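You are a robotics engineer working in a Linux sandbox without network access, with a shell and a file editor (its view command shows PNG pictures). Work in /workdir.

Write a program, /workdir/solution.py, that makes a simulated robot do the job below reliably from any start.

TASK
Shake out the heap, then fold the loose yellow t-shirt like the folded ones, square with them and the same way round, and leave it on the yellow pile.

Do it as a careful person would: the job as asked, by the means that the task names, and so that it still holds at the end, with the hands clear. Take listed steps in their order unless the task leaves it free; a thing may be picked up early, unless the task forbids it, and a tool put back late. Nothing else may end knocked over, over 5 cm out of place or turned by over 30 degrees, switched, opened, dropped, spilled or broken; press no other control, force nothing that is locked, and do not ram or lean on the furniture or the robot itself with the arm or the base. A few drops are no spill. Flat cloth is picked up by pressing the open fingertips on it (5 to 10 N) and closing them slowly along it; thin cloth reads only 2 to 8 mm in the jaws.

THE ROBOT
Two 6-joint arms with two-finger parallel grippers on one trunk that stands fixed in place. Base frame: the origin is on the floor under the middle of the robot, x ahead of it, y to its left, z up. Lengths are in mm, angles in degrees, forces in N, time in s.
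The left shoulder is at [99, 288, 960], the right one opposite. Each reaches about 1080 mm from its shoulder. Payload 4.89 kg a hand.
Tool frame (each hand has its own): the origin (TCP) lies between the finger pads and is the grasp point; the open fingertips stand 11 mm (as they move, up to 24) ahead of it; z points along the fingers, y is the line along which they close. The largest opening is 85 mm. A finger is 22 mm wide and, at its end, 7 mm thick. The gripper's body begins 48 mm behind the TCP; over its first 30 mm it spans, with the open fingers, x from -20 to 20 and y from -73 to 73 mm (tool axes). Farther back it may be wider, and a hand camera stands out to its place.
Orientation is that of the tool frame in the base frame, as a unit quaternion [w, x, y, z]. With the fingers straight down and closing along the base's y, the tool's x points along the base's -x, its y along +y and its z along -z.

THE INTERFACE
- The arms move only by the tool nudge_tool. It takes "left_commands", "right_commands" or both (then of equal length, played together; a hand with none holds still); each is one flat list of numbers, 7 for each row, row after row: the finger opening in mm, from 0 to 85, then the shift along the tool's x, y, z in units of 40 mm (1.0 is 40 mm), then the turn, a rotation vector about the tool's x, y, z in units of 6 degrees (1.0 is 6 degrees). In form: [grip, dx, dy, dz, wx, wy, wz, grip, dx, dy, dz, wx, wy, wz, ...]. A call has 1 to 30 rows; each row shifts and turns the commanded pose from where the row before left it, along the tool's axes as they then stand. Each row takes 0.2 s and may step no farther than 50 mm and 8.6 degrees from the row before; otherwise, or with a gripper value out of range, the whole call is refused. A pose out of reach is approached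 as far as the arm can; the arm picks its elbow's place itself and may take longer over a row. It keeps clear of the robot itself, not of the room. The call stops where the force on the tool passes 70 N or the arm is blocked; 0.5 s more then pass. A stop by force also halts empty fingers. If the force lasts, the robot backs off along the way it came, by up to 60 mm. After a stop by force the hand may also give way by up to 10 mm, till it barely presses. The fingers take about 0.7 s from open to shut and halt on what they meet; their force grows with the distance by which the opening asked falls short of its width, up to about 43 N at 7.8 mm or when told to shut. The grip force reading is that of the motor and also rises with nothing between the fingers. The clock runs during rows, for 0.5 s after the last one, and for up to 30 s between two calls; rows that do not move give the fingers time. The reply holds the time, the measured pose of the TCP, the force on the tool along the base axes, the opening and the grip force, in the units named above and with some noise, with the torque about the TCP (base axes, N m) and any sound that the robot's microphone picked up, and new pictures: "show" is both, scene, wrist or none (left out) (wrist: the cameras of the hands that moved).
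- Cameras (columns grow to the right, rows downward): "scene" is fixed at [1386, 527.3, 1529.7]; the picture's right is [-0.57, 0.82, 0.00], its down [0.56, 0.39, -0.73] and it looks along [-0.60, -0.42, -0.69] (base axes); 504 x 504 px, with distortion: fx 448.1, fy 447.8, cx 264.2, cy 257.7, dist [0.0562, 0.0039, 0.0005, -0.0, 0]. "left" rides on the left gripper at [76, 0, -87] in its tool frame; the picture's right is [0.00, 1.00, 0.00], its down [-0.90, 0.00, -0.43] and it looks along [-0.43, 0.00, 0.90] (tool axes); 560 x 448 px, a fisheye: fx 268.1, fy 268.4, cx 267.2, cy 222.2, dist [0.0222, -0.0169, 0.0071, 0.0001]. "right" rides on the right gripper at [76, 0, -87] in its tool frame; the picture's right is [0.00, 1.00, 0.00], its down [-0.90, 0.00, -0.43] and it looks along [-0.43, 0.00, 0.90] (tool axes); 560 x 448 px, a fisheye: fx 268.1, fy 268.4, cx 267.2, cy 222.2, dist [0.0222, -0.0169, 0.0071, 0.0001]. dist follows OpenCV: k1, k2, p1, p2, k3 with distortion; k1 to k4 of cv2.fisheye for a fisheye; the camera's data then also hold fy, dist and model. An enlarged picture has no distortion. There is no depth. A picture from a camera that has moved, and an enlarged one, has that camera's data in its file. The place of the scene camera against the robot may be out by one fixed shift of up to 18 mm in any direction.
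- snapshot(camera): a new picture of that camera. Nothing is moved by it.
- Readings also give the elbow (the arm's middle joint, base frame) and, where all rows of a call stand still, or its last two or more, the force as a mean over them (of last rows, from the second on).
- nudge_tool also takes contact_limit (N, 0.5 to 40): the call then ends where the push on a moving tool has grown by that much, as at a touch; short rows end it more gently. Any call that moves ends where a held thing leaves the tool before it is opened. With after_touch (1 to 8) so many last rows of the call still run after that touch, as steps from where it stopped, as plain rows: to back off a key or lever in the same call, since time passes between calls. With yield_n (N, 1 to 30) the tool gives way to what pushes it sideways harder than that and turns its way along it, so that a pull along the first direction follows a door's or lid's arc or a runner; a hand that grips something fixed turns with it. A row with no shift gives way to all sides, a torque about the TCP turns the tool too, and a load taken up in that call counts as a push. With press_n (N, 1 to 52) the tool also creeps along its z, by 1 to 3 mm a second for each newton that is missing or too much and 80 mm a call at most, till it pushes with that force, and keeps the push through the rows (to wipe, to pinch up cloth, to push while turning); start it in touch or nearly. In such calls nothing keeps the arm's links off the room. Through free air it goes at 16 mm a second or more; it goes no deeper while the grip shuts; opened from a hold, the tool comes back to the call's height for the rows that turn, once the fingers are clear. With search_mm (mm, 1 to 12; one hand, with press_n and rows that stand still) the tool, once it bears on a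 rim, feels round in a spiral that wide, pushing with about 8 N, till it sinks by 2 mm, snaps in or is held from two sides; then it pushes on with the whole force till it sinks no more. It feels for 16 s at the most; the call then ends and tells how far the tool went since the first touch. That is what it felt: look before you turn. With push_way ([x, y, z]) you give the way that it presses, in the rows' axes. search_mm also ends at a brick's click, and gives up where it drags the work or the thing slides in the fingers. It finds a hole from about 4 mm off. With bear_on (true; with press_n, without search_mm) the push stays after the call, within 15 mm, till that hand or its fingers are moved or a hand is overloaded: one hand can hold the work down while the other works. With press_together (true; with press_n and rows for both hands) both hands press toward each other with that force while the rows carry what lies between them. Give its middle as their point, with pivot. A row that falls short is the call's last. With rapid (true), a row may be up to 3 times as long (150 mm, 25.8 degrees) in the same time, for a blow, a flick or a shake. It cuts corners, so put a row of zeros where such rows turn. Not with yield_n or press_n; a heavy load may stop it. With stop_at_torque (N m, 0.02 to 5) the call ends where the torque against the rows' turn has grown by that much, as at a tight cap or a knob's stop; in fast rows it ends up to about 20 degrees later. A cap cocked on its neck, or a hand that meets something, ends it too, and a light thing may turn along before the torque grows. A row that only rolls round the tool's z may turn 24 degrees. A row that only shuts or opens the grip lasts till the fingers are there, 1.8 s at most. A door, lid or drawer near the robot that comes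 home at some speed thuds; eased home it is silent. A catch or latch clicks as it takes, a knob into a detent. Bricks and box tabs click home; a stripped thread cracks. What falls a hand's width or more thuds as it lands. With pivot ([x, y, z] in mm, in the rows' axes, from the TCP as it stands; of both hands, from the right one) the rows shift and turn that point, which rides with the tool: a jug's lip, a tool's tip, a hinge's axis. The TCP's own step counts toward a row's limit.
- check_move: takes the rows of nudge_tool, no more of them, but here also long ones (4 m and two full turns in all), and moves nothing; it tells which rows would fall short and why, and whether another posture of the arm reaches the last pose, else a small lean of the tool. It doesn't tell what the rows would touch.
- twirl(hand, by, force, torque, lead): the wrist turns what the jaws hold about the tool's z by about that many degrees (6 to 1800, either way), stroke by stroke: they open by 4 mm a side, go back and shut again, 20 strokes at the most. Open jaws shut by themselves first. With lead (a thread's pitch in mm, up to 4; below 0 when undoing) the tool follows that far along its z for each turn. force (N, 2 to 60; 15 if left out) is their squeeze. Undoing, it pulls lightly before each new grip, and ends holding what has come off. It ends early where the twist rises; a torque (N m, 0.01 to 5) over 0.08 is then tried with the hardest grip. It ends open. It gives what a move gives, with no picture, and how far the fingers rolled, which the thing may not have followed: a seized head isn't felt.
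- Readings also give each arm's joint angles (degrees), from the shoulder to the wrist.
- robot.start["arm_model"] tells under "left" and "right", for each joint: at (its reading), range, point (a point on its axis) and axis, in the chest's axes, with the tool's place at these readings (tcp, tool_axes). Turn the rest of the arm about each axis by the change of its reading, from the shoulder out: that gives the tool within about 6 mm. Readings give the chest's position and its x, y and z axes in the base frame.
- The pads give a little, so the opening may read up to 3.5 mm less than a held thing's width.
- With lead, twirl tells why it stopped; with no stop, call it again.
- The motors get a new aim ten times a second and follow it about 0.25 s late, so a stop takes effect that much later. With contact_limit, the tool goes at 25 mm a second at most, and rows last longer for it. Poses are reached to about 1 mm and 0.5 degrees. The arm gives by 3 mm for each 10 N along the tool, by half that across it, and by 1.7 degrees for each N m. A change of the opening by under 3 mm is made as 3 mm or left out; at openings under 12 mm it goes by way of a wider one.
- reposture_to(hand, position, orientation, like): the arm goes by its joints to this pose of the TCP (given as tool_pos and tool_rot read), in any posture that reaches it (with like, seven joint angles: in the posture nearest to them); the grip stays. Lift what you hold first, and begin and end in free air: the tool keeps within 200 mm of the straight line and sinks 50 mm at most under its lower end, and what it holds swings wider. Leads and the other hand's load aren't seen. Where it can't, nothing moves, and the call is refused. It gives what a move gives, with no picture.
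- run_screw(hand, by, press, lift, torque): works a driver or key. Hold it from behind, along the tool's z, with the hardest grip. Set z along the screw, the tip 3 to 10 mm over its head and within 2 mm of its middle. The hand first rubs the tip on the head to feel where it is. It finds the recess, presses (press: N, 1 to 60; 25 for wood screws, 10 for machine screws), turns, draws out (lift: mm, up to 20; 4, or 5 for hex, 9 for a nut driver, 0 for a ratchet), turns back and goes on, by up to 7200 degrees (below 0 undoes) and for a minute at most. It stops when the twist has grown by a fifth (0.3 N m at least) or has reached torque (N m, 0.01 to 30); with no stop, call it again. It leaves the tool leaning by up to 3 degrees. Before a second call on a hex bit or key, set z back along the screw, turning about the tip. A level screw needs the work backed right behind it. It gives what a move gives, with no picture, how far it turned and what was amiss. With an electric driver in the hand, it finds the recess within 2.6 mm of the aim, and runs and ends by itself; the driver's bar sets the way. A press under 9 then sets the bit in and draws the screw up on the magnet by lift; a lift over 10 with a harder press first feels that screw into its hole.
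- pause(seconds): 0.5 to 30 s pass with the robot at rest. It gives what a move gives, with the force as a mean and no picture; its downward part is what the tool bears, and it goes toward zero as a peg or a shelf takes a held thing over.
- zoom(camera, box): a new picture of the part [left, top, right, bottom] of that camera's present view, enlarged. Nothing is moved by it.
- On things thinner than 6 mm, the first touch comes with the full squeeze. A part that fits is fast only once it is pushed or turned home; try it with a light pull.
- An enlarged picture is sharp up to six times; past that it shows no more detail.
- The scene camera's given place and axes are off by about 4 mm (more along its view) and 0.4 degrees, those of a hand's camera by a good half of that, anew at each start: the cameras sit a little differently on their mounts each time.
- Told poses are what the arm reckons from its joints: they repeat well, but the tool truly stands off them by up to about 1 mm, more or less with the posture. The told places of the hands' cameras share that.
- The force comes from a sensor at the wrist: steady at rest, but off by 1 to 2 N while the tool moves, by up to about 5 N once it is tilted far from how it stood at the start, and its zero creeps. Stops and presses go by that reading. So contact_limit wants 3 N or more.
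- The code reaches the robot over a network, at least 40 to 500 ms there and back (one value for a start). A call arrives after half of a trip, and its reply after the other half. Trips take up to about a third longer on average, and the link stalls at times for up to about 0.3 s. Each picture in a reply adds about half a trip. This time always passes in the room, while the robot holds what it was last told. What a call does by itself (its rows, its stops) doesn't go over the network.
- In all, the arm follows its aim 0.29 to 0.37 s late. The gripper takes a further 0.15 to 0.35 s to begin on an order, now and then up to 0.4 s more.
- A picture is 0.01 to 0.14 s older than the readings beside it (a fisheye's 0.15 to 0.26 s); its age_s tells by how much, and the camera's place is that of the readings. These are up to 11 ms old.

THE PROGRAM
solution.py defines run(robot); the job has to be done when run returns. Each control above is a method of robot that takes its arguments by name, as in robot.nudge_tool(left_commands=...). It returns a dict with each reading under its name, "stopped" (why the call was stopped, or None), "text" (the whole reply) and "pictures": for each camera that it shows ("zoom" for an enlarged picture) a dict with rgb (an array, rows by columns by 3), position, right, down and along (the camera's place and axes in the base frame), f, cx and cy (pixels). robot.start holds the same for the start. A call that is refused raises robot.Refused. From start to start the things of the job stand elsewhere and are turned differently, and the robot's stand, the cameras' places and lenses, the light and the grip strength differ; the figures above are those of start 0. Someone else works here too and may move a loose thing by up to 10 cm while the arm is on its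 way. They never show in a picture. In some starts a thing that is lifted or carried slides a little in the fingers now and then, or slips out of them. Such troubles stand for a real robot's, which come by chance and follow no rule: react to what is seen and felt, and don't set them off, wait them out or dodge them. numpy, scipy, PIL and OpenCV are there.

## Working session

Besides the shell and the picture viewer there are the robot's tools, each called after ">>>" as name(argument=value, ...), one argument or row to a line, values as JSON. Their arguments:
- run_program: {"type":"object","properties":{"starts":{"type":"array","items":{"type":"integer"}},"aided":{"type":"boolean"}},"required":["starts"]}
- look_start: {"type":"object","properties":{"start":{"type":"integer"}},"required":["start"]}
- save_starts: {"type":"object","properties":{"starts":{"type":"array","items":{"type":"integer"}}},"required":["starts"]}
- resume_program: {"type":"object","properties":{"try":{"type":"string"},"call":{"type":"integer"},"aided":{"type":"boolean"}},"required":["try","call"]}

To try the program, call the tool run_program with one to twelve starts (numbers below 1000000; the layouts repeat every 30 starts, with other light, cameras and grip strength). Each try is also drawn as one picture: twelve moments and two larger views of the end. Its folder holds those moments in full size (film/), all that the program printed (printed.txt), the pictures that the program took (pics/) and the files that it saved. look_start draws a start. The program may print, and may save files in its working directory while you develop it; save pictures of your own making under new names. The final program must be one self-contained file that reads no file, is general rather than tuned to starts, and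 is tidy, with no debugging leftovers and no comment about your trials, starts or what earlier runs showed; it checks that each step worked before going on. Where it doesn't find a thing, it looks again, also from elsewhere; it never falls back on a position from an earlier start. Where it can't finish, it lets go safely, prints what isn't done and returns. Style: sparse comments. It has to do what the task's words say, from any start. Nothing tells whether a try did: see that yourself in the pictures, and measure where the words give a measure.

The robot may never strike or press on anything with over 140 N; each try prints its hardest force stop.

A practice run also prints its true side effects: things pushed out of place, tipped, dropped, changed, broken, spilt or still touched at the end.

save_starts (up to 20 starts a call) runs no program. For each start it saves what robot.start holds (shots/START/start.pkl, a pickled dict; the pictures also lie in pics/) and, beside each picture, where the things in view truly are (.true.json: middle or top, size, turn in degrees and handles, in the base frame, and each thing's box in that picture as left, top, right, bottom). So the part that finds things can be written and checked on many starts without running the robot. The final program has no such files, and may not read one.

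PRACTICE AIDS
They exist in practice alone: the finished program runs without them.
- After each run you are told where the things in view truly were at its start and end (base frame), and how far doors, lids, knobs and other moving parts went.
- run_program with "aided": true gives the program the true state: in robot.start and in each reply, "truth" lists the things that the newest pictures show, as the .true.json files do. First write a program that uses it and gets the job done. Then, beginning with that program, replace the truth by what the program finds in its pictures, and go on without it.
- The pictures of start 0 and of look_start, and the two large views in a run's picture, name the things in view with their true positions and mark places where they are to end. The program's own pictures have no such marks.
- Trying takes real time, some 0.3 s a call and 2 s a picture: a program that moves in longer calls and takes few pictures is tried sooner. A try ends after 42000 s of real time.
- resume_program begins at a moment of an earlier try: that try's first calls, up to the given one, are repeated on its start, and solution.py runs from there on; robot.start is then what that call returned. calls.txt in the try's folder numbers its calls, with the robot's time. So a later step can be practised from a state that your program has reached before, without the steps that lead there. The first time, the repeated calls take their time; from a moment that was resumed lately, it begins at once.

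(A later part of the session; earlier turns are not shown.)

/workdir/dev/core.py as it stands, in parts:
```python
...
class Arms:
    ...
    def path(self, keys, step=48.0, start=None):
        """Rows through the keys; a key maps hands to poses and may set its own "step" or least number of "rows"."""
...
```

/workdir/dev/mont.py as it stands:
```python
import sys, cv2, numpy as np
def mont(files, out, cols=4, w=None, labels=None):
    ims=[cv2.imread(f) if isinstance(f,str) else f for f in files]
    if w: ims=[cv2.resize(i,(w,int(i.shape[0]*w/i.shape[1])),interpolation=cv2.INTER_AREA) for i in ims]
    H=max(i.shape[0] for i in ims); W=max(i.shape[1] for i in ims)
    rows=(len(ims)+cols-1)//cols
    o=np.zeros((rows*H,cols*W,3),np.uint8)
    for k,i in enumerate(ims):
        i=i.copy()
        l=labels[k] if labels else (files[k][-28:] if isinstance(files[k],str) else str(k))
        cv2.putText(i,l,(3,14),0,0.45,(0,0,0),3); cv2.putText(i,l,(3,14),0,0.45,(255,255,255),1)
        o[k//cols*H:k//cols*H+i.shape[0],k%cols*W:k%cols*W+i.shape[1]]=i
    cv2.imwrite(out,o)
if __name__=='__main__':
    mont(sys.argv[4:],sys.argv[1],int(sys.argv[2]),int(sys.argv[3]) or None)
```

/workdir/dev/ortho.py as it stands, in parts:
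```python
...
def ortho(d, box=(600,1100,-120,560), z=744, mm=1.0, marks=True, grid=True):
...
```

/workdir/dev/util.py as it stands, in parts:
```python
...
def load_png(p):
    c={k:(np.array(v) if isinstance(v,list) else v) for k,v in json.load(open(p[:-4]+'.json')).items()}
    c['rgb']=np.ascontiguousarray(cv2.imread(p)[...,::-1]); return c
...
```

```bash
cd /workdir; cat dev/dbg.py; cat dev/see.py; cat dev/exp.py
```

```text
import time, pickle
_T = [time.time(), 0.0]


def log(*a):
    with open("log.txt", "a") as f:
        print(*[np.round(x, 1).tolist() if isinstance(x, np.ndarray) else round(float(x), 2) if isinstance(x, (float, np.floating)) else x for x in a], file=f)


def log_call(A, n, rapid, options):
    s = A.state
    log("  call n=%d%s %s t=%.1f (+%.1f, real %.0f)" % (n, "R" if rapid else "", options or "", s["time"], s["time"] - _T[1], time.time() - _T[0]),
        *["%s %s e%.0f F%s g%.1f" % (h[0], np.round(s[h + "_tool_pos"]).astype(int).tolist(), norm(s[h + "_tool_pos"] - A.at[h][:3]), np.round(s[h + "_ft_force"]).astype(int).tolist(), s[h + "_finger_gap"]) for h in HANDS], s["stopped"] or "")
    extra = [l for l in s["text"].split("\n") if l and not l.startswith(("left", "right", "time", "chest", "pictures")) and l != s["stopped"]]
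    if extra:
        log("   ", extra)
    _T[:] = time.time(), s["time"]


_N = [0]


def keep(tag, reply, **more):
    _N[0] += 1
    truth = {t["name"]: t for t in reply.get("truth") or []}
    t = truth.get("yellow t-shirt")
    log("PIC", _N[0], tag, "t=%s" % reply.get("time"), t and (np.array(t["own_corners"]).astype(int).tolist(), t["neck"], t["lies_open"], t["top_z"]))
    pics = {k: dict(v, rgb=cv2.imencode(".png", v["rgb"])[1]) for k, v in reply["pictures"].items()}
    with open("k%02d_%s.pkl" % (_N[0], tag), "wb") as f:
        pickle.dump(dict(pictures=pics, truth=reply.get("truth"), **more), f)


# ---------------------------------------------------------------- seeing

CELL = 2.0
CORNER = np.array([420.0, -560.0])
GRID = CORNER + CELL * np.stack(np.meshgrid(np.arange(420), np.arange(660), indexing="ij"), -1)


def cell(xy):
    return (np.asarray(xy, float) - CORNER) / CELL


def disc(radius):
    n = 2 * int(round(radius / CELL)) + 1
    return cv2.getStructuringElement(cv2.MORPH_ELLIPSE, (n, n))


def from_above(cam, z):
    """The picture as it falls on the level plane z, over GRID, and which cells it covers."""
    px = project(cam, np.dstack([GRID, np.full(GRID.shape[:2], z)])).astype(np.float32)
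    rows, cols = cam["rgb"].shape[:2]
    seen = (px[..., 0] > 1) & (px[..., 0] < cols - 2) & (px[..., 1] > 1) & (px[..., 1] < rows - 2)
    return cv2.remap(cam["rgb"], px[..., 0], px[..., 1], cv2.INTER_LINEAR).astype(np.float32), seen


def local_mean(values, where, reach=50.0):
    """Smooth field through the values at the chosen cells."""
    w = where.astype(np.float32)
    small = cv2.resize(np.dstack([values * w[..., None], w]), None, fx=0.1, fy=0.1, interpolation=cv2.INTER_AREA)
    sigma = reach / CELL / 10
    small = cv2.GaussianBlur(small, (0, 0), sigma) + 0.02 * cv2.GaussianBlur(small, (0, 0), 4 * sigma) + 1e-4 * small.mean((0, 1))
    return cv2.resize(small[..., :-1] / (small[..., -1:] + 1e-12), where.shape[::-1])


def yellow_cells(top, seen):
    """Cells that are much yellower than the wood round them; a sheen bleaches cloth but keeps its hue."""
    top = cv2.GaussianBlur(top, (3, 3), 0)
    r, g, b = np.moveaxis(top, -1, 0)
    table = seen & (GRID[..., 0] > 610) & (GRID[..., 0] < 1300) & (GRID[..., 1] < 600)
    chroma = g - b
    usual = max(np.percentile(chroma[table & (g > 60)], 40), 8.0)
    near_cloth = cv2.dilate((chroma > 1.3 * usual + 14).astype(np.uint8), disc(16)) > 0
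    R, G, B = np.moveaxis(local_mean(top, table & ~near_cloth & (r - b > 0.5 * usual) & (g > 60)), -1, 0)
    hue_gain = chroma / (np.maximum(r - b, 0) + 15) - (G - B) / (np.maximum(R - B, 0) + 15)
    strong = (chroma > 1.3 * (G - B) + 14) | ((chroma / (g + 10) > 1.5 * (G - B) / (G + 10) + 0.12) & (hue_gain > 0.08))
    pale = (hue_gain > 0.07) & (g > 1.12 * G) & (chroma > 0.7 * (G - B))
    bleached = (g > np.minimum(1.3 * G, 250)) & (g > 1.1 * G) & (chroma > 3) & table
    bleached = cv2.morphologyEx((bleached | strong | pale).astype(np.uint8), cv2.MORPH_OPEN, disc(8)) > 0
    return seen & (strong | pale | bleached)


def blobs(mask, least=3000.0):
    """Filled connected regions, largest first."""
    mask = cv2.morphologyEx(mask.astype(np.uint8), cv2.MORPH_OPEN, disc(2))
    outlines = cv2.findContours(mask, cv2.RETR_EXTERNAL, cv2.CHAIN_APPROX_NONE)[0]
    outlines = sorted((c for c in outlines if cv2.contourArea(c) * CELL**2 > least), key=cv2.contourArea, reverse=True)
    return [cv2.drawContours(np.zeros_like(mask), [c], -1, 1, -1) > 0 for c in outlines]


def outline(mask):
    c = max(cv2.findContours(mask.astype(np.uint8), cv2.RETR_EXTERNAL, cv2.CHAIN_APPROX_NONE)[0], key=len)
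    return CORNER + CELL * c[:, 0, ::-1]


def tip_grasp(mask, tip, inset=24.0):
    """A point a little inside a tip of the outline, and the way the tip points."""
    pts = GRID[mask]
    out = unit(tip - pts[np.linalg.norm(pts - tip, axis=1) < 50].mean(0))
    return tip - inset * out, out


TABLE = 740.0
WATCH = pose((600, -110), 1200, 10, (8, 24))


class Abort(Exception):
    pass


class Job:
    def __init__(self, robot):
        self.robot, self.arms = robot, Arms(robot)
        self.variant = int(round(robot.start["left_tool_pos"][0] * 10))

    def look(self, hand, tag, scene=True):
        if scene:
            keep(tag + "_scene", self.robot.snapshot(camera="scene"), at=self.arms.at)
        r = self.robot.zoom(camera=hand, box=[90, 40, 450, 330])
        keep(tag, r, at=self.arms.at)
        top, seen = from_above(r["pictures"]["zoom"], TABLE + 4)
        found = [b for b in blobs(yellow_cells(top, seen)) if GRID[b].mean(0)[1] > -60]
        if not found:
            raise Abort("no shirt")
        return found[0]

    def pinch(self, hand, xy, closing, also={}):
        A = self.arms
        q = pinch_pose(hand, xy, TABLE, closing, 60, A.at[hand][YAW])
        if q is None:
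            raise Abort("out of reach %s %s" % (hand, xy))
        log("pinch", hand, xy, closing, q)
        over = q + 110 * UP
        way = [{hand: moved(A.at[hand], grip=60), "rows": 3}, {hand: moved(A.at[hand], z=over[Z] + 20, grip=60)}] if A.at[hand][Z] < over[Z] else []
        if self.variant % 2:
            A.go(*way, {hand: over, **also}, {hand: q + 14 * UP}, {hand: q + 1 * UP})
            q = A.at[hand]
            A.go(*[{hand: moved(q, grip=g)} for g in (60, 60, 30, 0)], press_n=7)
        else:
            side = np.r_[frame(q)[:, 0] * [1, 1, 0], 0, 0, 0, 0]
            shut = [{hand: moved(q + (tip_length(g) - tip_length(60) - 1) * UP + (-1) ** i * 1.6 * side, grip=g)} for i, g in enumerate((60, 45, 30, 15, 0, 0, 0, 0, 0))]
            A.go(*way, {hand: over, **also}, {hand: q + 14 * UP}, {hand: q - 1 * UP}, *shut)

    def shake(self, q):
        return [{**{h: p + dz * UP for h, p in q.items()}, "step": 149} for dz in (-110, 0, -110, 0, 0, 0)]

    def trail(self):
        A = self.arms
        q = A.at["left"]
        high = pose((850, 50), 1340, -25, 60 * heading(-25), 0)
        A.go({"left": q + 30 * UP}, {"left": moved(high, xy=(q[:2] + high[:2]) / 2, z=1150, lean=high[4:6] * 0.6), "right": WATCH}, {"left": high})
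        keep("hang", self.robot.snapshot(camera="right"), at=A.at)
        if A.gap("left") < 1:
            raise Abort("empty")
        if self.variant // 2 % 2:
            A.go(*self.shake({"left": A.at["left"]}))
            keep("shaken", self.robot.snapshot(camera="right"), at=A.at)
        A.go({"left": pose((670, 530), 810, -10, (0, 0), 0)}, {"left": pose((655, 590), 790, -10, (0, 0), 0)})
        mask = self.look("right", "trail")
        edge = outline(mask)
        d = np.linalg.norm(edge - A.at["left"][:2], axis=1)
        log("trail length", d.max())
        return (*tip_grasp(mask, edge[d.argmax()]), d.max())

    def stretch(self, centre, z, span):
        A = self.arms
        def hold(s):
            return {"left": pose((centre[0], centre[1] + s / 2), z, -15, 20 * heading(-15), 0), "right": pose((centre[0], centre[1] - s / 2), z, 35, 35 * heading(35), 0)}
        A.go({h: A.at[h] + 30 * UP for h in HANDS}, hold(span - 25))
        if min(A.gap(h) for h in HANDS) < 1:
            raise Abort("empty")
        A.go({**hold(span + 55), "step": 5}, contact_limit=4)
        span = norm(A.at["left"][:3] - A.at["right"][:3])
        log("span", span)
        keep("stretch", self.robot.snapshot(camera="scene"), at=A.at)
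        A.go(hold(span - 12), *self.shake(hold(span - 12)))
        keep("shaken", self.robot.snapshot(camera="scene"), at=A.at)
        return span - 12

    def run(self):
        A = self.arms
        log("variant: press", self.variant % 2, "shake", self.variant // 2 % 2)
        A.go({"left": pose((740, 330), 1100), "right": WATCH})
        mask = self.look("left", "heap", False)
        edge = outline(mask)
        k = disc(45).astype(np.float32)
        fill = cv2.filter2D(mask.astype(np.float32), -1, k / k.sum())
        xy, out = tip_grasp(mask, edge[fill[tuple(cell(edge).astype(int).T)].argmin()])
        self.pinch("left", xy, across(out))
        xy, out, length = self.trail()
        self.pinch("left", xy, across(out))
        xy, out, length = self.trail()
        self.pinch("right", xy, across(out))
        span = self.stretch((660, 250), 1170, norm(A.at["left"][:3] - A.at["right"][:3]))
        y0 = -30
        A.go({"left": pose((600, y0 + span), 1130, -15, (10, 0), 0), "right": pose((600, y0), 1130, 25, 15 * heading(25), 0)},
             {"left": pose((950, y0 + span), 830, 0, (15, 0), 0), "right": pose((950, y0), 830, 25, 25 * heading(25), 0)},
             {"left": pose((975, y0 + span), 775, 0, (15, 0), 0), "right": pose((975, y0), 775, 25, 25 * heading(25), 0)})
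        r = self.robot.snapshot(camera="scene")
        keep("diag_scene", r, at=A.at)
        t = [t for t in r["truth"] if t["name"] == "yellow t-shirt"][0]
        c = np.array(t["own_corners"])
        free = min(HANDS, key=lambda h: np.linalg.norm(c[2:] - A.at[h][:3], axis=1).min())
        other = HANDS[free == "left"]
        log("free", free)
        q = A.at[free]
        view = pose((720, 230), 1200, 0, (0, 0)) if free == "left" else pose((640, 120), 1200, 10, (8, 12))
        A.go({free: moved(q, grip=50), "rows": 3}, {free: moved(q + 90 * UP, grip=50)}, {free: view})
        mask = self.look(free, "diag", False)
        edge = outline(mask)
        xy, out = tip_grasp(mask, edge[edge[:, 0].argmin()])
        self.pinch(free, xy, across(out))
        d = norm(A.at["left"][:3] - A.at["right"][:3])
        span = self.stretch((820, 170), 1290, d - 10)
        y0 = 170 - span / 2
        A.go({"left": pose((930, y0 + span), 1250, -5, (55, 0), 0), "right": pose((930, y0), 1250, 25, 65 * heading(25), 0)},
             {"left": pose((660, y0 + span + 60), 950, 0, (10, 0), 0), "right": pose((660, y0 + 60), 950, 15, (10, 0), 0)},
             {"left": pose((520, y0 + span + 60), 785, 0, (0, 0), 0), "right": pose((520, y0 + 60), 785, 0, (0, 0), 0)})
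        keep("side_scene", self.robot.snapshot(camera="scene"), at=A.at)
        A.go({**{h: moved(A.at[h], grip=50) for h in HANDS}, "rows": 3}, {h: moved(A.at[h] + 100 * UP, grip=50) for h in HANDS},
             {"left": pose((740, 220), 1250), "right": pose((550, -200), 1100)})
        self.look("left", "flat")
        keep("near", self.robot.zoom(camera="left", box=[150, 60, 380, 290]), at=A.at)


def run(robot):
    try:
        Job(robot).run()
    except Abort as e:
        print("abort", e)
```

```bash
cd /workdir; cat dev/mock.py; cat dev/util.py dev/ortho.py dev/kview.py
```

```text
"""Crude single-layer cloth + kinematic robot, to catch bugs and reach errors."""
import sys, os, pickle, time, importlib.util
import numpy as np, cv2, scipy.sparse as sp
from scipy.spatial.transform import Rotation as Rot
sys.path.insert(0,'/workdir/dev')
import core as C
HALF=np.array([(170,0),(170,290),(215,270),(262,370),(170,420),(70,450),(0,430)],float)
try:
    from shape import HALF
except ImportError: pass
OUT=np.vstack([HALF,HALF[::-1]*[-1,1]])
class Cloth:
    def __init__(s,h=20.):
        U,V=np.meshgrid(np.arange(-15,16)*h,np.arange(0,28)*h,indexing='ij')
        o=OUT.astype(np.float32)
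        d=np.array([[cv2.pointPolygonTest(o,(float(u),float(v)),True) for u,v in zip(a,b)] for a,b in zip(U,V)])
        ins=d>-h*.55
        P=np.stack([U,V],-1)
        dense=np.vstack([np.linspace(a,b,60) for a,b in zip(OUT,np.roll(OUT,-1,0))])
        for i,j in zip(*np.nonzero(ins&(d<h*.45))): P[i,j]=dense[np.argmin(np.linalg.norm(dense-P[i,j],axis=1))]
        idx=-np.ones(U.shape,int); idx[ins]=np.arange(ins.sum()); s.uv=P[ins]
        for c in OUT: s.uv[np.argmin(np.linalg.norm(s.uv-c,axis=1))]=c
        E=[];W=[]
        pad=np.pad(idx,2,constant_values=-1)
        for (a,b),w in (((1,0),1),((0,1),1),((1,1),.3),((1,-1),.3),((2,0),.004),((0,2),.004)):
            o2=pad[2+a:2+a+idx.shape[0],2+b:2+b+idx.shape[1]]; m=(idx>=0)&(o2>=0)
            E+=list(zip(idx[m],o2[m])); W+=[w]*m.sum()
        E=np.array(E); s.W=np.array(W)*4e5; n=len(s.uv)
        s.D=sp.csr_matrix((np.r_[np.ones(len(E)),-np.ones(len(E))],(np.r_[np.arange(len(E)),np.arange(len(E))],E.T.ravel())),shape=(len(E),n))
        s.L0=np.linalg.norm(s.D@s.uv,axis=1); s.DtW=(s.D.T@sp.diags(s.W)).tocsr(); s.K=(s.DtW@s.D).toarray()
        T=[]
        for i in range(idx.shape[0]-1):
            for j in range(idx.shape[1]-1):
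                q=[k for k in (idx[i,j],idx[i+1,j],idx[i+1,j+1],idx[i,j+1]) if k>=0]
                if len(q)>=3: T.append(q[:3])
                if len(q)==4: T.append([q[0],q[2],q[3]])
        s.T=np.array(T); s.x=np.c_[s.uv,np.zeros(n)]; s.v=np.zeros((n,3)); s.pins={}; s.dt=0.01; s.factor(); s.lam=np.zeros((n,3)); s.rise=np.zeros(n)
    def factor(s):
        A=s.K+np.eye(len(s.x))/s.dt**2
        for ids,_ in s.pins.values(): A[ids,ids]+=1e7
        s.Ai=np.linalg.inv(A).astype(np.float64)
    def step(s,tools,floor):
        dt=s.dt; y=s.x+dt*s.v*0.97+[0,0,-9810*dt*dt]; x=y+s.lam; zf=floor(s.x)
        for it in range(4):
            d=s.D@x; d*=(s.L0/np.sqrt((d*d).sum(1)+1e-9))[:,None]
            b=(y+s.lam)/dt**2+s.DtW@d
            for h,(ids,loc) in s.pins.items():
                p,R=tools[h]; b[ids]+=1e7*(p+loc@R.T)
            x=s.Ai@b
            nz=np.maximum(0,s.lam[:,2]+(zf-x[:,2])); t=s.lam[:,:2]-(x-s.x)[:,:2]
            t*=np.minimum(1,0.6*nz/(np.linalg.norm(t,axis=1)+1e-9))[:,None]
            new=np.c_[t,nz]; x=x+(new-s.lam); s.lam=new
        s.v=(x-s.x)/dt; s.x=x
        s.rise=np.maximum(s.rise*0.999,0); s.rise+=dt*(x[:,2]>zf+15)
def seg_dist(a,b,c,d):
    t=np.linspace(0,1,12)[:,None]
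    return np.linalg.norm((a+t*(b-a))[:,None]-(c+t*(d-c))[None],axis=2).min()
class Robot:
    class Refused(Exception): pass
    def __init__(s,start,seed):
        s.rng=np.random.default_rng(seed)
        st=pickle.load(open(f'/workdir/shots/{start}/start.pkl','rb')); s.cams=st['pictures']
        import json
        T=[t for c in ('scene','right') for t in json.load(open(f'/workdir/shots/{start}/pics/000_{c}.true.json'))['things']]
        t=T[0]; s.pile=(np.array(t['top'][:2])+112*C.heading(t['yaw']),t['yaw']+90)
        s.tools={h:(np.array(st[h+'_tool_pos']),C.DOWN.copy()) for h in C.HANDS}; s.g={h:85. for h in C.HANDS}; s.t=0; s.calls=0
        s.c=Cloth(); c=s.c; k=s.rng.integers(len(c.x)); c.x=c.x-c.x[k]+[800,340,1300]+s.rng.normal(0,1,c.x.shape)
        c.pins={'x':(np.array([k]),np.zeros((1,3)))}; c.factor()
        for z in np.r_[np.full(150,1300),np.linspace(1300,780,200)]: c.step({'x':(np.array([800,340,z]),np.eye(3))},s.floor)
        c.pins={}; c.factor()
        for i in range(60): c.step({},s.floor)
        s.start=s.reply(None,['scene','left','right']); s.film=[]
    def floor(s,x):
        on=(x[:,0]>597)&(x[:,0]<1400)&(x[:,1]>-580)&(x[:,1]<620)&(x[:,2]>715)
        d=x[:,:2]-s.pile[0]; a=C.heading(s.pile[1])
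        pl=(abs(d@a)<115)&(abs(d@C.across(a))<95)&(x[:,2]>770)
        return np.where(pl,790,np.where(on,742,2.))
    def cam(s,name):
        c=dict(s.cams[name])
        if name!='scene':
            p,R=s.tools[name]; c.update(position=p+R@[76,0,-87],right=R@[0,1,0],down=R@[-.902,0,-.431],along=R@[-.431,0,.902])
        return c
    def draw(s,c,shape):
        im=np.full(shape+(3,),(120,115,110),np.uint8)
        def poly(P,col,n=1):
            P=np.array(P,float)
            if n>1: P=np.vstack([np.linspace(a,b,n) for a,b in zip(P,np.roll(P,-1,0))])
            if n==1 and ((P-c['position'])@c['along']).min()<15: return
            if n>1: P=P[(P-c['position'])@c['along']>15]
            if len(P)>2: cv2.fillPoly(im,[np.clip(C.project(c,P)*16,-1e6,1e6).astype(np.int32)],col,cv2.LINE_8,4)
        poly([(597,-580,740),(1400,-580,740),(1400,620,740),(597,620,740)],(165,125,95),30)
        m,a=s.pile[0],C.heading(s.pile[1]); b=C.across(a)
        def rect(l,w,z): return [(*(m+i*l*a+j*w*b),z) for i,j in ((1,1),(1,-1),(-1,-1),(-1,1))]
        poly(rect(130,110,746),(130,130,135),8)
        for z in (750,765,778): poly(rect(112,94,z),(225,190,45),8)
        for r,o,col in ((42,(0,0),(115,95,85)),(30,(8,-8),(240,235,235))): poly([(*(m+o[0]*a+o[1]*b+r*C.heading(t)),788) for t in range(0,360,20)],col)
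        cl=s.c; P=cl.x[cl.T]; N=np.cross(P[:,1]-P[:,0],P[:,2]-P[:,0]); N/=np.linalg.norm(N,axis=1,keepdims=True)+1e-9
        mid=P.mean(1); uv=cl.uv[cl.T].mean(1); fr=((c['position']-mid)*N).sum(1)>0; pr=np.linalg.norm(uv-[0,OUT[:,1].max()-115],axis=1)
        for k in np.argsort(np.round(mid[:,2]/6)*100+cl.rise[cl.T].mean(1)):
            col=(240,235,235) if fr[k] and pr[k]<28 else (115,95,85) if fr[k] and pr[k]<42 else (225,190,45)
            poly(P[k],tuple(float(v)*(0.75+0.25*abs(N[k,2])) for v in col))
        return cv2.GaussianBlur(im,(3,3),0)
    def reply(s,stopped,cams=()):
        r=dict(stopped=stopped,text='',time=round(s.t,1),pictures={})
        for h,(p,R) in s.tools.items():
            x,y,z,w=Rot.from_matrix(R).as_quat(); held=h in s.c.pins
            r.update({h+'_tool_pos':p.round(1).tolist(),h+'_tool_rot':[w,x,y,z],h+'_ft_force':[0,0,0.],h+'_finger_gap':max(s.g[h],5. if held else 0),h+'_grip_force':28.})
        for n in cams:
            c=s.cam(n); c['rgb']=s.draw(c,s.cams[n]['rgb'].shape[:2]); r['pictures'][n]=c
        x=s.c.x; near=lambda u:x[np.argmin(np.linalg.norm(s.c.uv-u,axis=1))].round().tolist(); su=HALF[np.argmax(HALF[:,0])]
        r['truth']=[dict(name='yellow t-shirt',own_corners=[near(HALF[0]*[-1,1]),near(HALF[0]),near(su),near(su*[-1,1])],neck=near(HALF[-1]),lies_open=0,top_z=x[:,2].max().round(),centre=x.mean(0).tolist())]
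        return r
    def snapshot(s,camera): s.t+=.4; return s.reply(None,[camera])
    def zoom(s,camera,box):
        s.t+=.4; c=s.cam(camera); l,t,r,b=box
        u=(np.array([l,r,l,r,l,r,(l+r)/2,(l+r)/2])-c['cx'])/c['f']; v=(np.array([t,t,b,b,(t+b)/2,(t+b)/2,t,b])-c['cy'])/c['f']
        if camera!='scene': q=np.hypot(u,v); u,v=u*np.tan(q)/q,v*np.tan(q)/q
        f=(560 if camera!='scene' else 504)/max(np.ptp(u),np.ptp(v))
        z={k:c[k] for k in('position','right','down','along')}; z.update(f=f,cx=-u.min()*f,cy=-v.min()*f)
        z['rgb']=s.draw(z,(int(np.ptp(v)*f),int(np.ptp(u)*f))); o=s.reply(None); o['pictures']={'zoom':z}; return o
    def pause(s,seconds):
        for i in range(int(seconds*100)): s.c.step(s.tools,s.floor)
        s.t+=seconds; return s.reply(None)
    def warn(s,*a): print('WARN t=%.1f'%s.t,*a)
    def nudge_tool(s,left_commands=None,right_commands=None,show=None,rapid=False,contact_limit=None,press_n=None,**kw):
        cmd={h:np.reshape(c,(-1,7)) for h,c in (('left',left_commands),('right',right_commands)) if c is not None}
        n=len(list(cmd.values())[0]); assert 1<=n<=30 and all(len(c)==n for c in cmd.values()); k=3 if rapid else 1; s.calls+=1
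        assert not(rapid and press_n)
        for c in cmd.values():
            assert np.linalg.norm(c[:,1:4],axis=1).max()*40<=50*k and np.linalg.norm(c[:,4:],axis=1).max()*6<=8.6*k and c[:,0].min()>=0 and c[:,0].max()<=85,c
        stop=None; said=set()
        def warn(key,*a):
            if key not in said: said.add(key); s.warn(key,*a)
        for i in range(n):
            old=dict(s.tools)
            for h,c in cmd.items():
                p,R=old[h]; g=c[i,0]; tipz=(p+C.tip_length(s.g[h])*R[:,2])
                if g<15 and s.g[h]>=15: s.wide=getattr(s,'wide',{}); 
                if g>=s.g[h] and g>15: s.__dict__.setdefault('wide',{})[h]=g
                if g<10 and s.g[h]>=10:
                    loc=(s.c.x-p)@R; w=s.wide.get(h,85)
                    m=np.nonzero((abs(loc[:,0])<16)&(abs(loc[:,1])<w/2+8)&(loc[:,2]<36)&(loc[:,2]>-30))[0]
                    if len(m):
                        l=loc[m]; l[:,2]=np.minimum(l[:,2],20)-np.maximum(0,15-abs(l[:,1]))*.5; l[:,1]*=.3; s.c.pins[h]=(m,l); s.c.factor()
                if g>15 and h in s.c.pins: del s.c.pins[h]; s.c.factor()
                s.g[h]=g
            for j in range(20):
                for h,c in cmd.items():
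                    p,R=old[h]; f=(j+1)/20; s.tools[h]=(p+R@c[i,1:4]*40*f,R@cv2.Rodrigues(np.radians(c[i,4:]*6*f))[0])
                if s.c.pins or abs(s.c.v).max()>8: s.c.step(s.tools,s.floor)
            s.t+=.2; L={}
            for h,(p,R) in s.tools.items():
                lean=C.unit(R[:2,2])*np.degrees(np.arccos(np.clip(-R[2,2],-1,1))); rest=C.frame(C.pose((0,0),0,0,lean)).T@R
                q=C.pose(p,p[2],-C.azimuth(rest[:2,0]),lean); d,j6,line=C.arm_shape(h,q); cam=p+R@[76,0,-87]; L[h]=(line,cam)
                if d>812 or d<200: warn('reach '+h,round(d),q.round())
                if abs(j6)>165: warn('j6 '+h,round(j6),q.round())
                e=C.unit((line[3]-C.ARM_BASE[h])[:2])
                if abs(R[:2,2]@C.across(e))>.93: warn('singular '+h,q.round())
                if cam[2]<775 and cam[0]>570: warn('camera low '+h,q.round())
                tip=p+C.tip_length(s.g[h])*R[:,2]; fl=s.floor(np.array([[*tip[:2],800.]]))[0]-2
                if contact_limit and h in cmd and tip[2]<fl: s.tools[h]=(p+[0,0,fl-tip[2]],R); stop='stopped: the force on the tool changed by as much as was asked'
                elif tip[2]<fl-5: warn('below surface '+h,tip.round())
            if contact_limit and len(s.c.pins)==2:
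                (a,_),(b,_)=s.c.pins.values()
                if np.linalg.norm(s.c.x[a].mean(0)-s.c.x[b].mean(0))>np.linalg.norm(s.c.uv[a].mean(0)-s.c.uv[b].mean(0)): stop='stopped: the force on the tool changed by as much as was asked'
            rad=(55,58,58,50,28); segs={h:[(l[k]+(l[1]-l[0])*.25*(k==0),l[k+1]) for k in range(4)]+[(cam,cam)] for h,(l,cam) in L.items()}
            gap=min(seg_dist(*a,*b)-ra-rb for a,ra in zip(segs['left'],rad) for b,rb in zip(segs['right'],rad))
            if gap<15: warn('arms close',round(gap),s.tools['left'][0].round(),s.tools['right'][0].round())
            if stop: break
        for j in range(80):
            if s.c.pins or abs(s.c.v).max()>8: s.c.step(s.tools,s.floor)
        s.t+=.9
        top=dict(position=np.array([300,150,1900.]),right=np.array([0,-1,0.]),down=C.unit([-1,0,-.4]),along=C.unit([.4,0,-1]),f=260,cx=140,cy=110)
        im=s.draw(top,(200,280))
        for h,(p,R) in s.tools.items(): cv2.line(im,*[tuple(C.project(top,v).astype(int)) for v in (p,p-200*R[:,2])],(255,0,0) if h=='left' else (0,0,255),2)
        s.film.append((s.t,im[...,::-1]))
        return s.reply(stop,{'both':['scene',*cmd],'scene':['scene'],'wrist':list(cmd)}.get(show,()))
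if __name__=='__main__':
    from mont import mont
    start,seed=int(sys.argv[1]),int(sys.argv[2]); d=f'/workdir/mockrun/{seed}'; os.system(f'rm -rf {d}; mkdir -p {d}'); os.chdir(d)
    spec=importlib.util.spec_from_file_location('sol','/workdir/solution.py'); m=importlib.util.module_from_spec(spec); spec.loader.exec_module(m)
    r=Robot(start,seed); t=time.time()
    try: m.run(r)
    finally:
        print('sim %.0f s, %d calls, real %.0f'%(r.t,r.calls,time.time()-t)); mont([f for _,f in r.film],'film.png',7,230,['%.0f'%t for t,_ in r.film])
import sys, json, glob, pickle, importlib.util, numpy as np, cv2
sys.path.insert(0,'/workdir/dev')
from mont import mont
def sol(p='/workdir/solution.py'):
    spec=importlib.util.spec_from_file_location('sol',p); m=importlib.util.module_from_spec(spec); spec.loader.exec_module(m); return m
def load_png(p):
    c={k:(np.array(v) if isinstance(v,list) else v) for k,v in json.load(open(p[:-4]+'.json')).items()}
    c['rgb']=np.ascontiguousarray(cv2.imread(p)[...,::-1]); return c
def load_k(p):
    d=pickle.load(open(p,'rb'))
    for c in d['pictures'].values(): c['rgb']=cv2.imdecode(c['rgb'],1)
    d['cam']=list(d['pictures'].values())[0]
    d['shirt']=([t for t in d.get('truth') or [] if t['name']=='yellow t-shirt'] or [None])[0]
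    return d
def upright(im):
    return np.ascontiguousarray(im[::-1,::-1])
import sys, glob, re
sys.path.insert(0,'/workdir/dev')
from util import *
S=sol()
def ortho(d, box=(600,1100,-120,560), z=744, mm=1.0, marks=True, grid=True):
    x0,x1,y0,y1=box
    xs=np.arange(x1,x0,-mm); ys=np.arange(y1,y0,-mm)
    G=np.stack(np.meshgrid(xs,ys,indexing='ij'),-1)
    px=S.project(d['cam'],np.dstack([G,np.full(G.shape[:2],z)])).astype(np.float32)
    im=cv2.remap(d['cam']['rgb'],px[...,0],px[...,1],cv2.INTER_CUBIC)[...,::-1].copy()
    P=lambda p:(int(round((y1-p[1])/mm)),int(round((x1-p[0])/mm)))
    if grid:
        for x in range(int(np.ceil(x0/100))*100,x1+1,100):
            for y in range(int(np.ceil(y0/100))*100,y1+1,100):
                cv2.drawMarker(im,P((x,y)),(255,0,0),cv2.MARKER_CROSS,7,1)
            cv2.putText(im,str(x),(2,P((x,0))[1]+4),0,0.35,(255,0,0),1)
        for y in range(int(np.ceil(y0/100))*100,y1+1,100):
            cv2.putText(im,str(y),(P((0,y))[0]-10,im.shape[0]-4),0,0.35,(255,0,0),1)
    t=d.get('shirt')
    if marks and t:
        for i,c in enumerate(t['own_corners']):
            cv2.circle(im,P(c),3,(0,0,255),-1); cv2.putText(im,str(i),(P(c)[0]+4,P(c)[1]),0,0.45,(0,0,255),1)
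        cv2.circle(im,P(t['neck']),3,(255,0,255),-1)
    return im,P
if __name__=='__main__':
    files=[]
    for p in sys.argv[5:]:
        files+=sorted(glob.glob(p),key=lambda s:[int(x) for x in re.findall(r'\d+',s)])
    box=tuple(int(v) for v in sys.argv[4].split(','))
    ims=[ortho(load_k(f),box,mm=float(sys.argv[3]))[0] for f in files]
    mont(ims,sys.argv[1],int(sys.argv[2]),None,[re.sub(r'runs/\d+_start','s',f)[:-4] for f in files])
import sys, glob, re
sys.path.insert(0,'/workdir/dev')
from util import *
# kview.py OUT COLS WIDTH pattern...
files=[]
for p in sys.argv[4:]:
    files+=sorted(glob.glob(p),key=lambda s:[int(x) for x in re.findall(r'\d+',s)])
ims=[];labs=[]
for f in files:
    d=load_k(f); im=d['cam']['rgb'][...,::-1].copy()
    ims.append(im); labs.append(re.sub(r'runs/\d+_start','s',f)[:-4])
mont(ims,sys.argv[1],int(sys.argv[2]),int(sys.argv[3]) or None,labs)
print(len(ims))
```

```bash
cd /workdir; python dev/ortho.py view/a.png 4 1.6 560,1150,-130,620 'runs/007_start*/k*_diag.pkl'; python dev/ortho.py view/b.png 4 1.6 520,1150,-130,620 'runs/007_start*/k*_flat.pkl'
```

```text
(no output)
```

View /workdir/view/a.png

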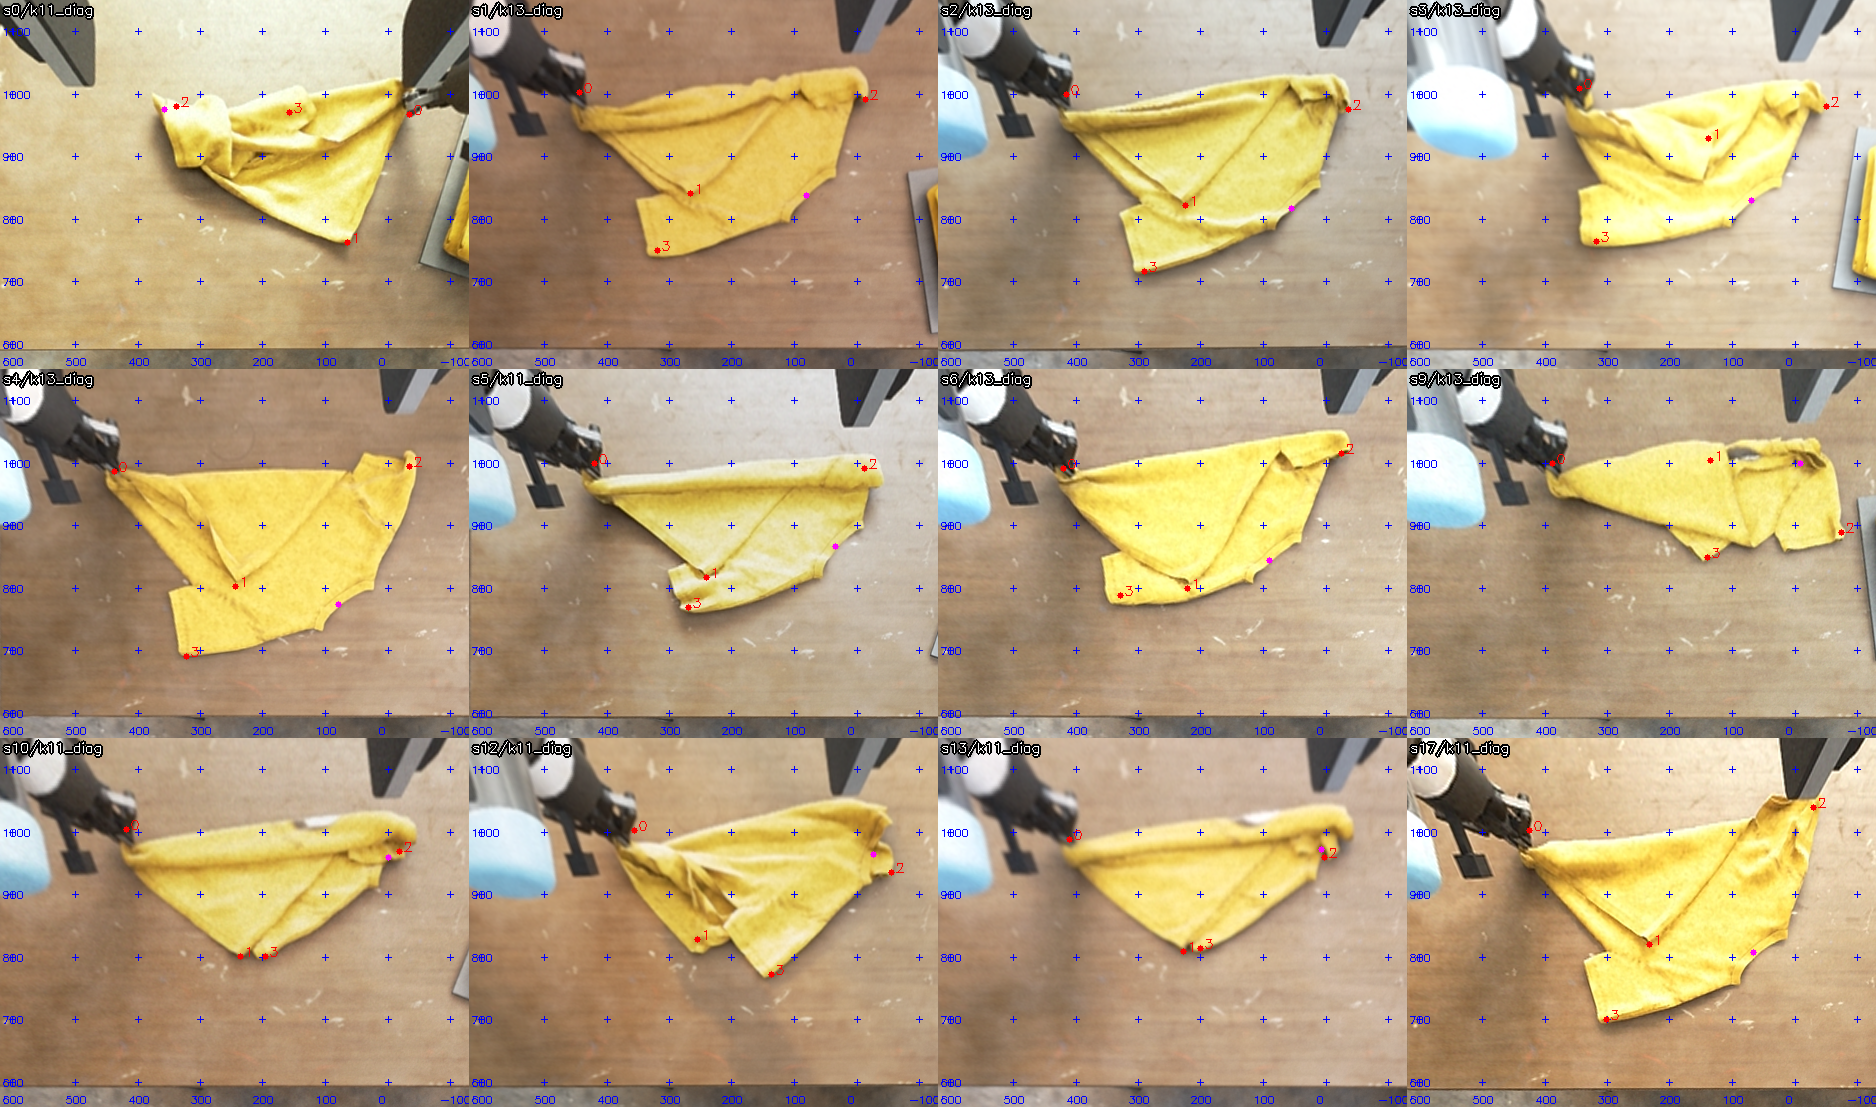

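View /workdir/view/b.png

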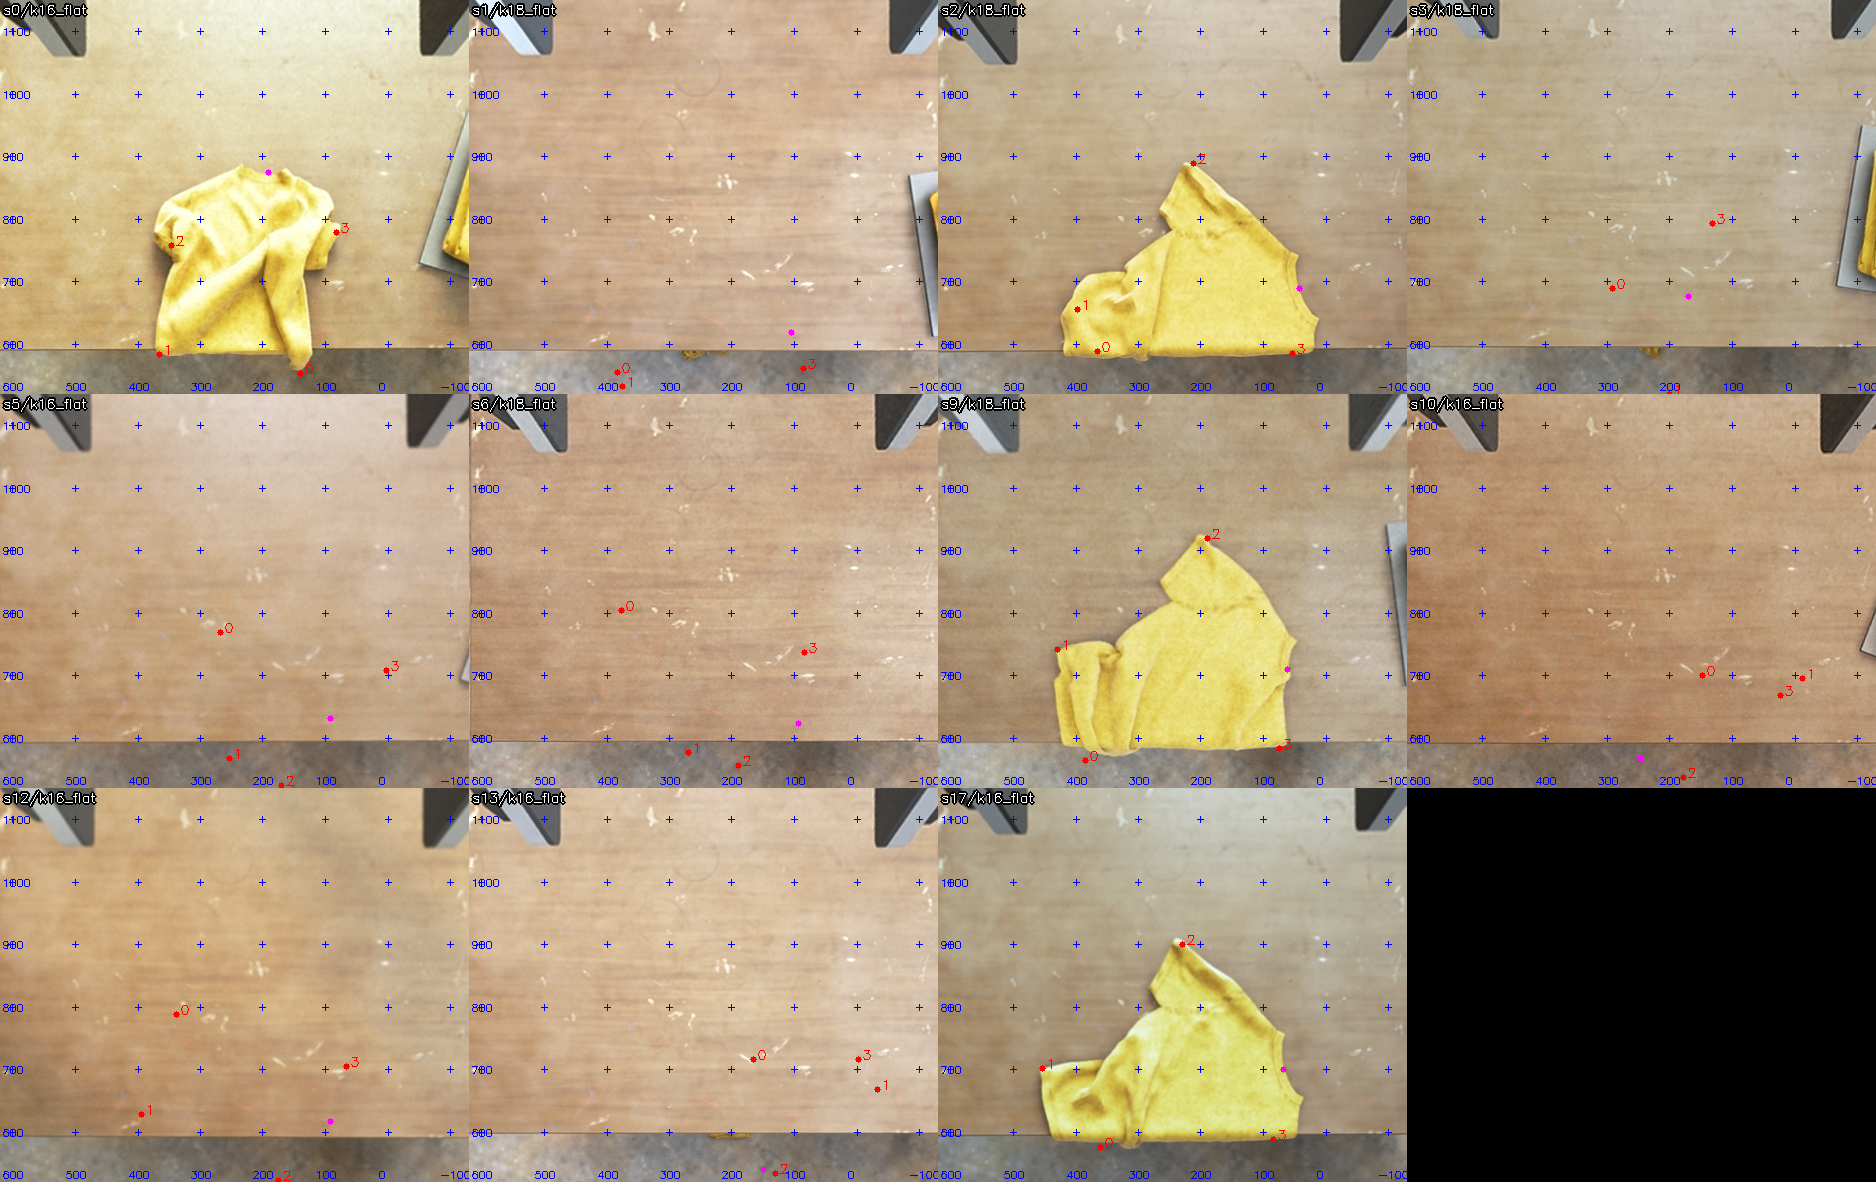

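```bash
cd /workdir; tail -12 runs/007_start4/log.txt | cut -c1-330; tail -5 runs/007_start4/calls.txt | cut -c1-400; cat runs/007_start4/printed.txt | tail; 
cat > /tmp/p.py <<'E'
import sys; sys.path.insert(0,'/workdir/dev')
from util import *
from ortho import ortho
ims=[]
for s in (0,1,2,3,5,7):
    c=load_png(f'/workdir/shots/{s}/pics/000_right.png')
    ims.append(ortho({'cam':c},(620,980,-440,-60),788,1.0)[0])
for s in (0,1,2,3,5,7):
    c=load_png(f'/workdir/shots/{s}/pics/000_scene.png')
    ims.append(ortho({'cam':c},(620,980,-440,-60),788,1.0)[0])
mont(ims,'/workdir/view/a.png',6,300,None)
E
python /tmp/p.py; ls runs/002_start1/pics runs/003_start1/pics runs/005_start2/pics runs/006_start4/pics | head -60
```

```text
span 480.37
PIC 10 stretch t=None ([[673, 487, 1152], [596, 297, 1012], [675, 19, 1148], [633, 364, 874]], [649.0, 123.0, 961.0], 0.17, 1167.0)
  call n=7R  t=56.3 (+2.7, real 89) l [660, 483, 1170] e1 F[0, -1, -1] g3.6 r [659, 16, 1170] e1 F[0, 2, 0] g3.9 
PIC 11 shaken t=None ([[673, 480, 1152], [611, 295, 993], [673, 24, 1150], [630, 366, 864]], [635.0, 123.0, 953.0], 0.16, 1169.0)
  call n=15  t=60.9 (+4.6, real 151) l [975, 438, 775] e1 F[0, -1, 1] g3.6 r [976, -32, 776] e3 F[0, 2, 0] g3.9 
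PIC 12 diag_scene t=None ([[987, 438, 756], [804, 242, 755], [987, -28, 754], [690, 319, 742]], [774.0, 75.0, 742.0], 0.64, 772.0)
free right
  call n=16  t=66.2 (+5.3, real 175) l [975, 438, 775] e0 F[0, 0, 0] g3.6 r [639, 121, 1200] e1 F[0, 1, 0] g85.2 
PIC 13 diag t=None ([[987, 438, 756], [803, 244, 754], [995, -34, 753], [691, 322, 743]], [774.0, 79.0, 742.0], 0.65, 772.0)
pinch right [715.3, 302.4] [-0.2, -1.0] [705.7, 303.4, 760.3, -5.9, 31.8, -3.3, 60.0]
  call n=20  t=69.4 (+3.2, real 99) l [975, 438, 775] e0 F[0, 0, 0] g3.6 r [699, 286, 903] e140 F[0, 0, 0] g60.3 
  call n=12  t=72.8 (+3.4, real 105) l [819, 323, 1290] e1 F[0, 0, -1] g3.6 r [820, 16, 1290] e1 F[0, 1, 0] g0.0 
26 61.2 s snapshot
27 66.2 s nudge_tool
28 66.6 s zoom
29 69.4 s nudge_tool
30 72.8 s nudge_tool
abort empty
runs/002_start1/pics:
000_left.json
000_left.png
000_right.json
000_right.png
000_scene.json
000_scene.png

runs/003_start1/pics:
000_left.json
000_left.png
000_right.json
000_right.png
000_scene.json
000_scene.png
001_left.json
001_left.png
001_right.json
001_right.png
001_scene.json
001_scene.png
002_zoom.json
002_zoom.png
003_zoom.json
003_zoom.png
007_left.json
007_left.png
007_scene.json
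007_scene.png
008_right.json
008_right.png
008_scene.json
008_scene.png

runs/005_start2/pics:
000_left.json
000_left.png
000_right.json
000_right.png
000_scene.json
000_scene.png

runs/006_start4/pics:
000_left.json
000_left.png
000_right.json
000_right.png
000_scene.json
000_scene.png
```

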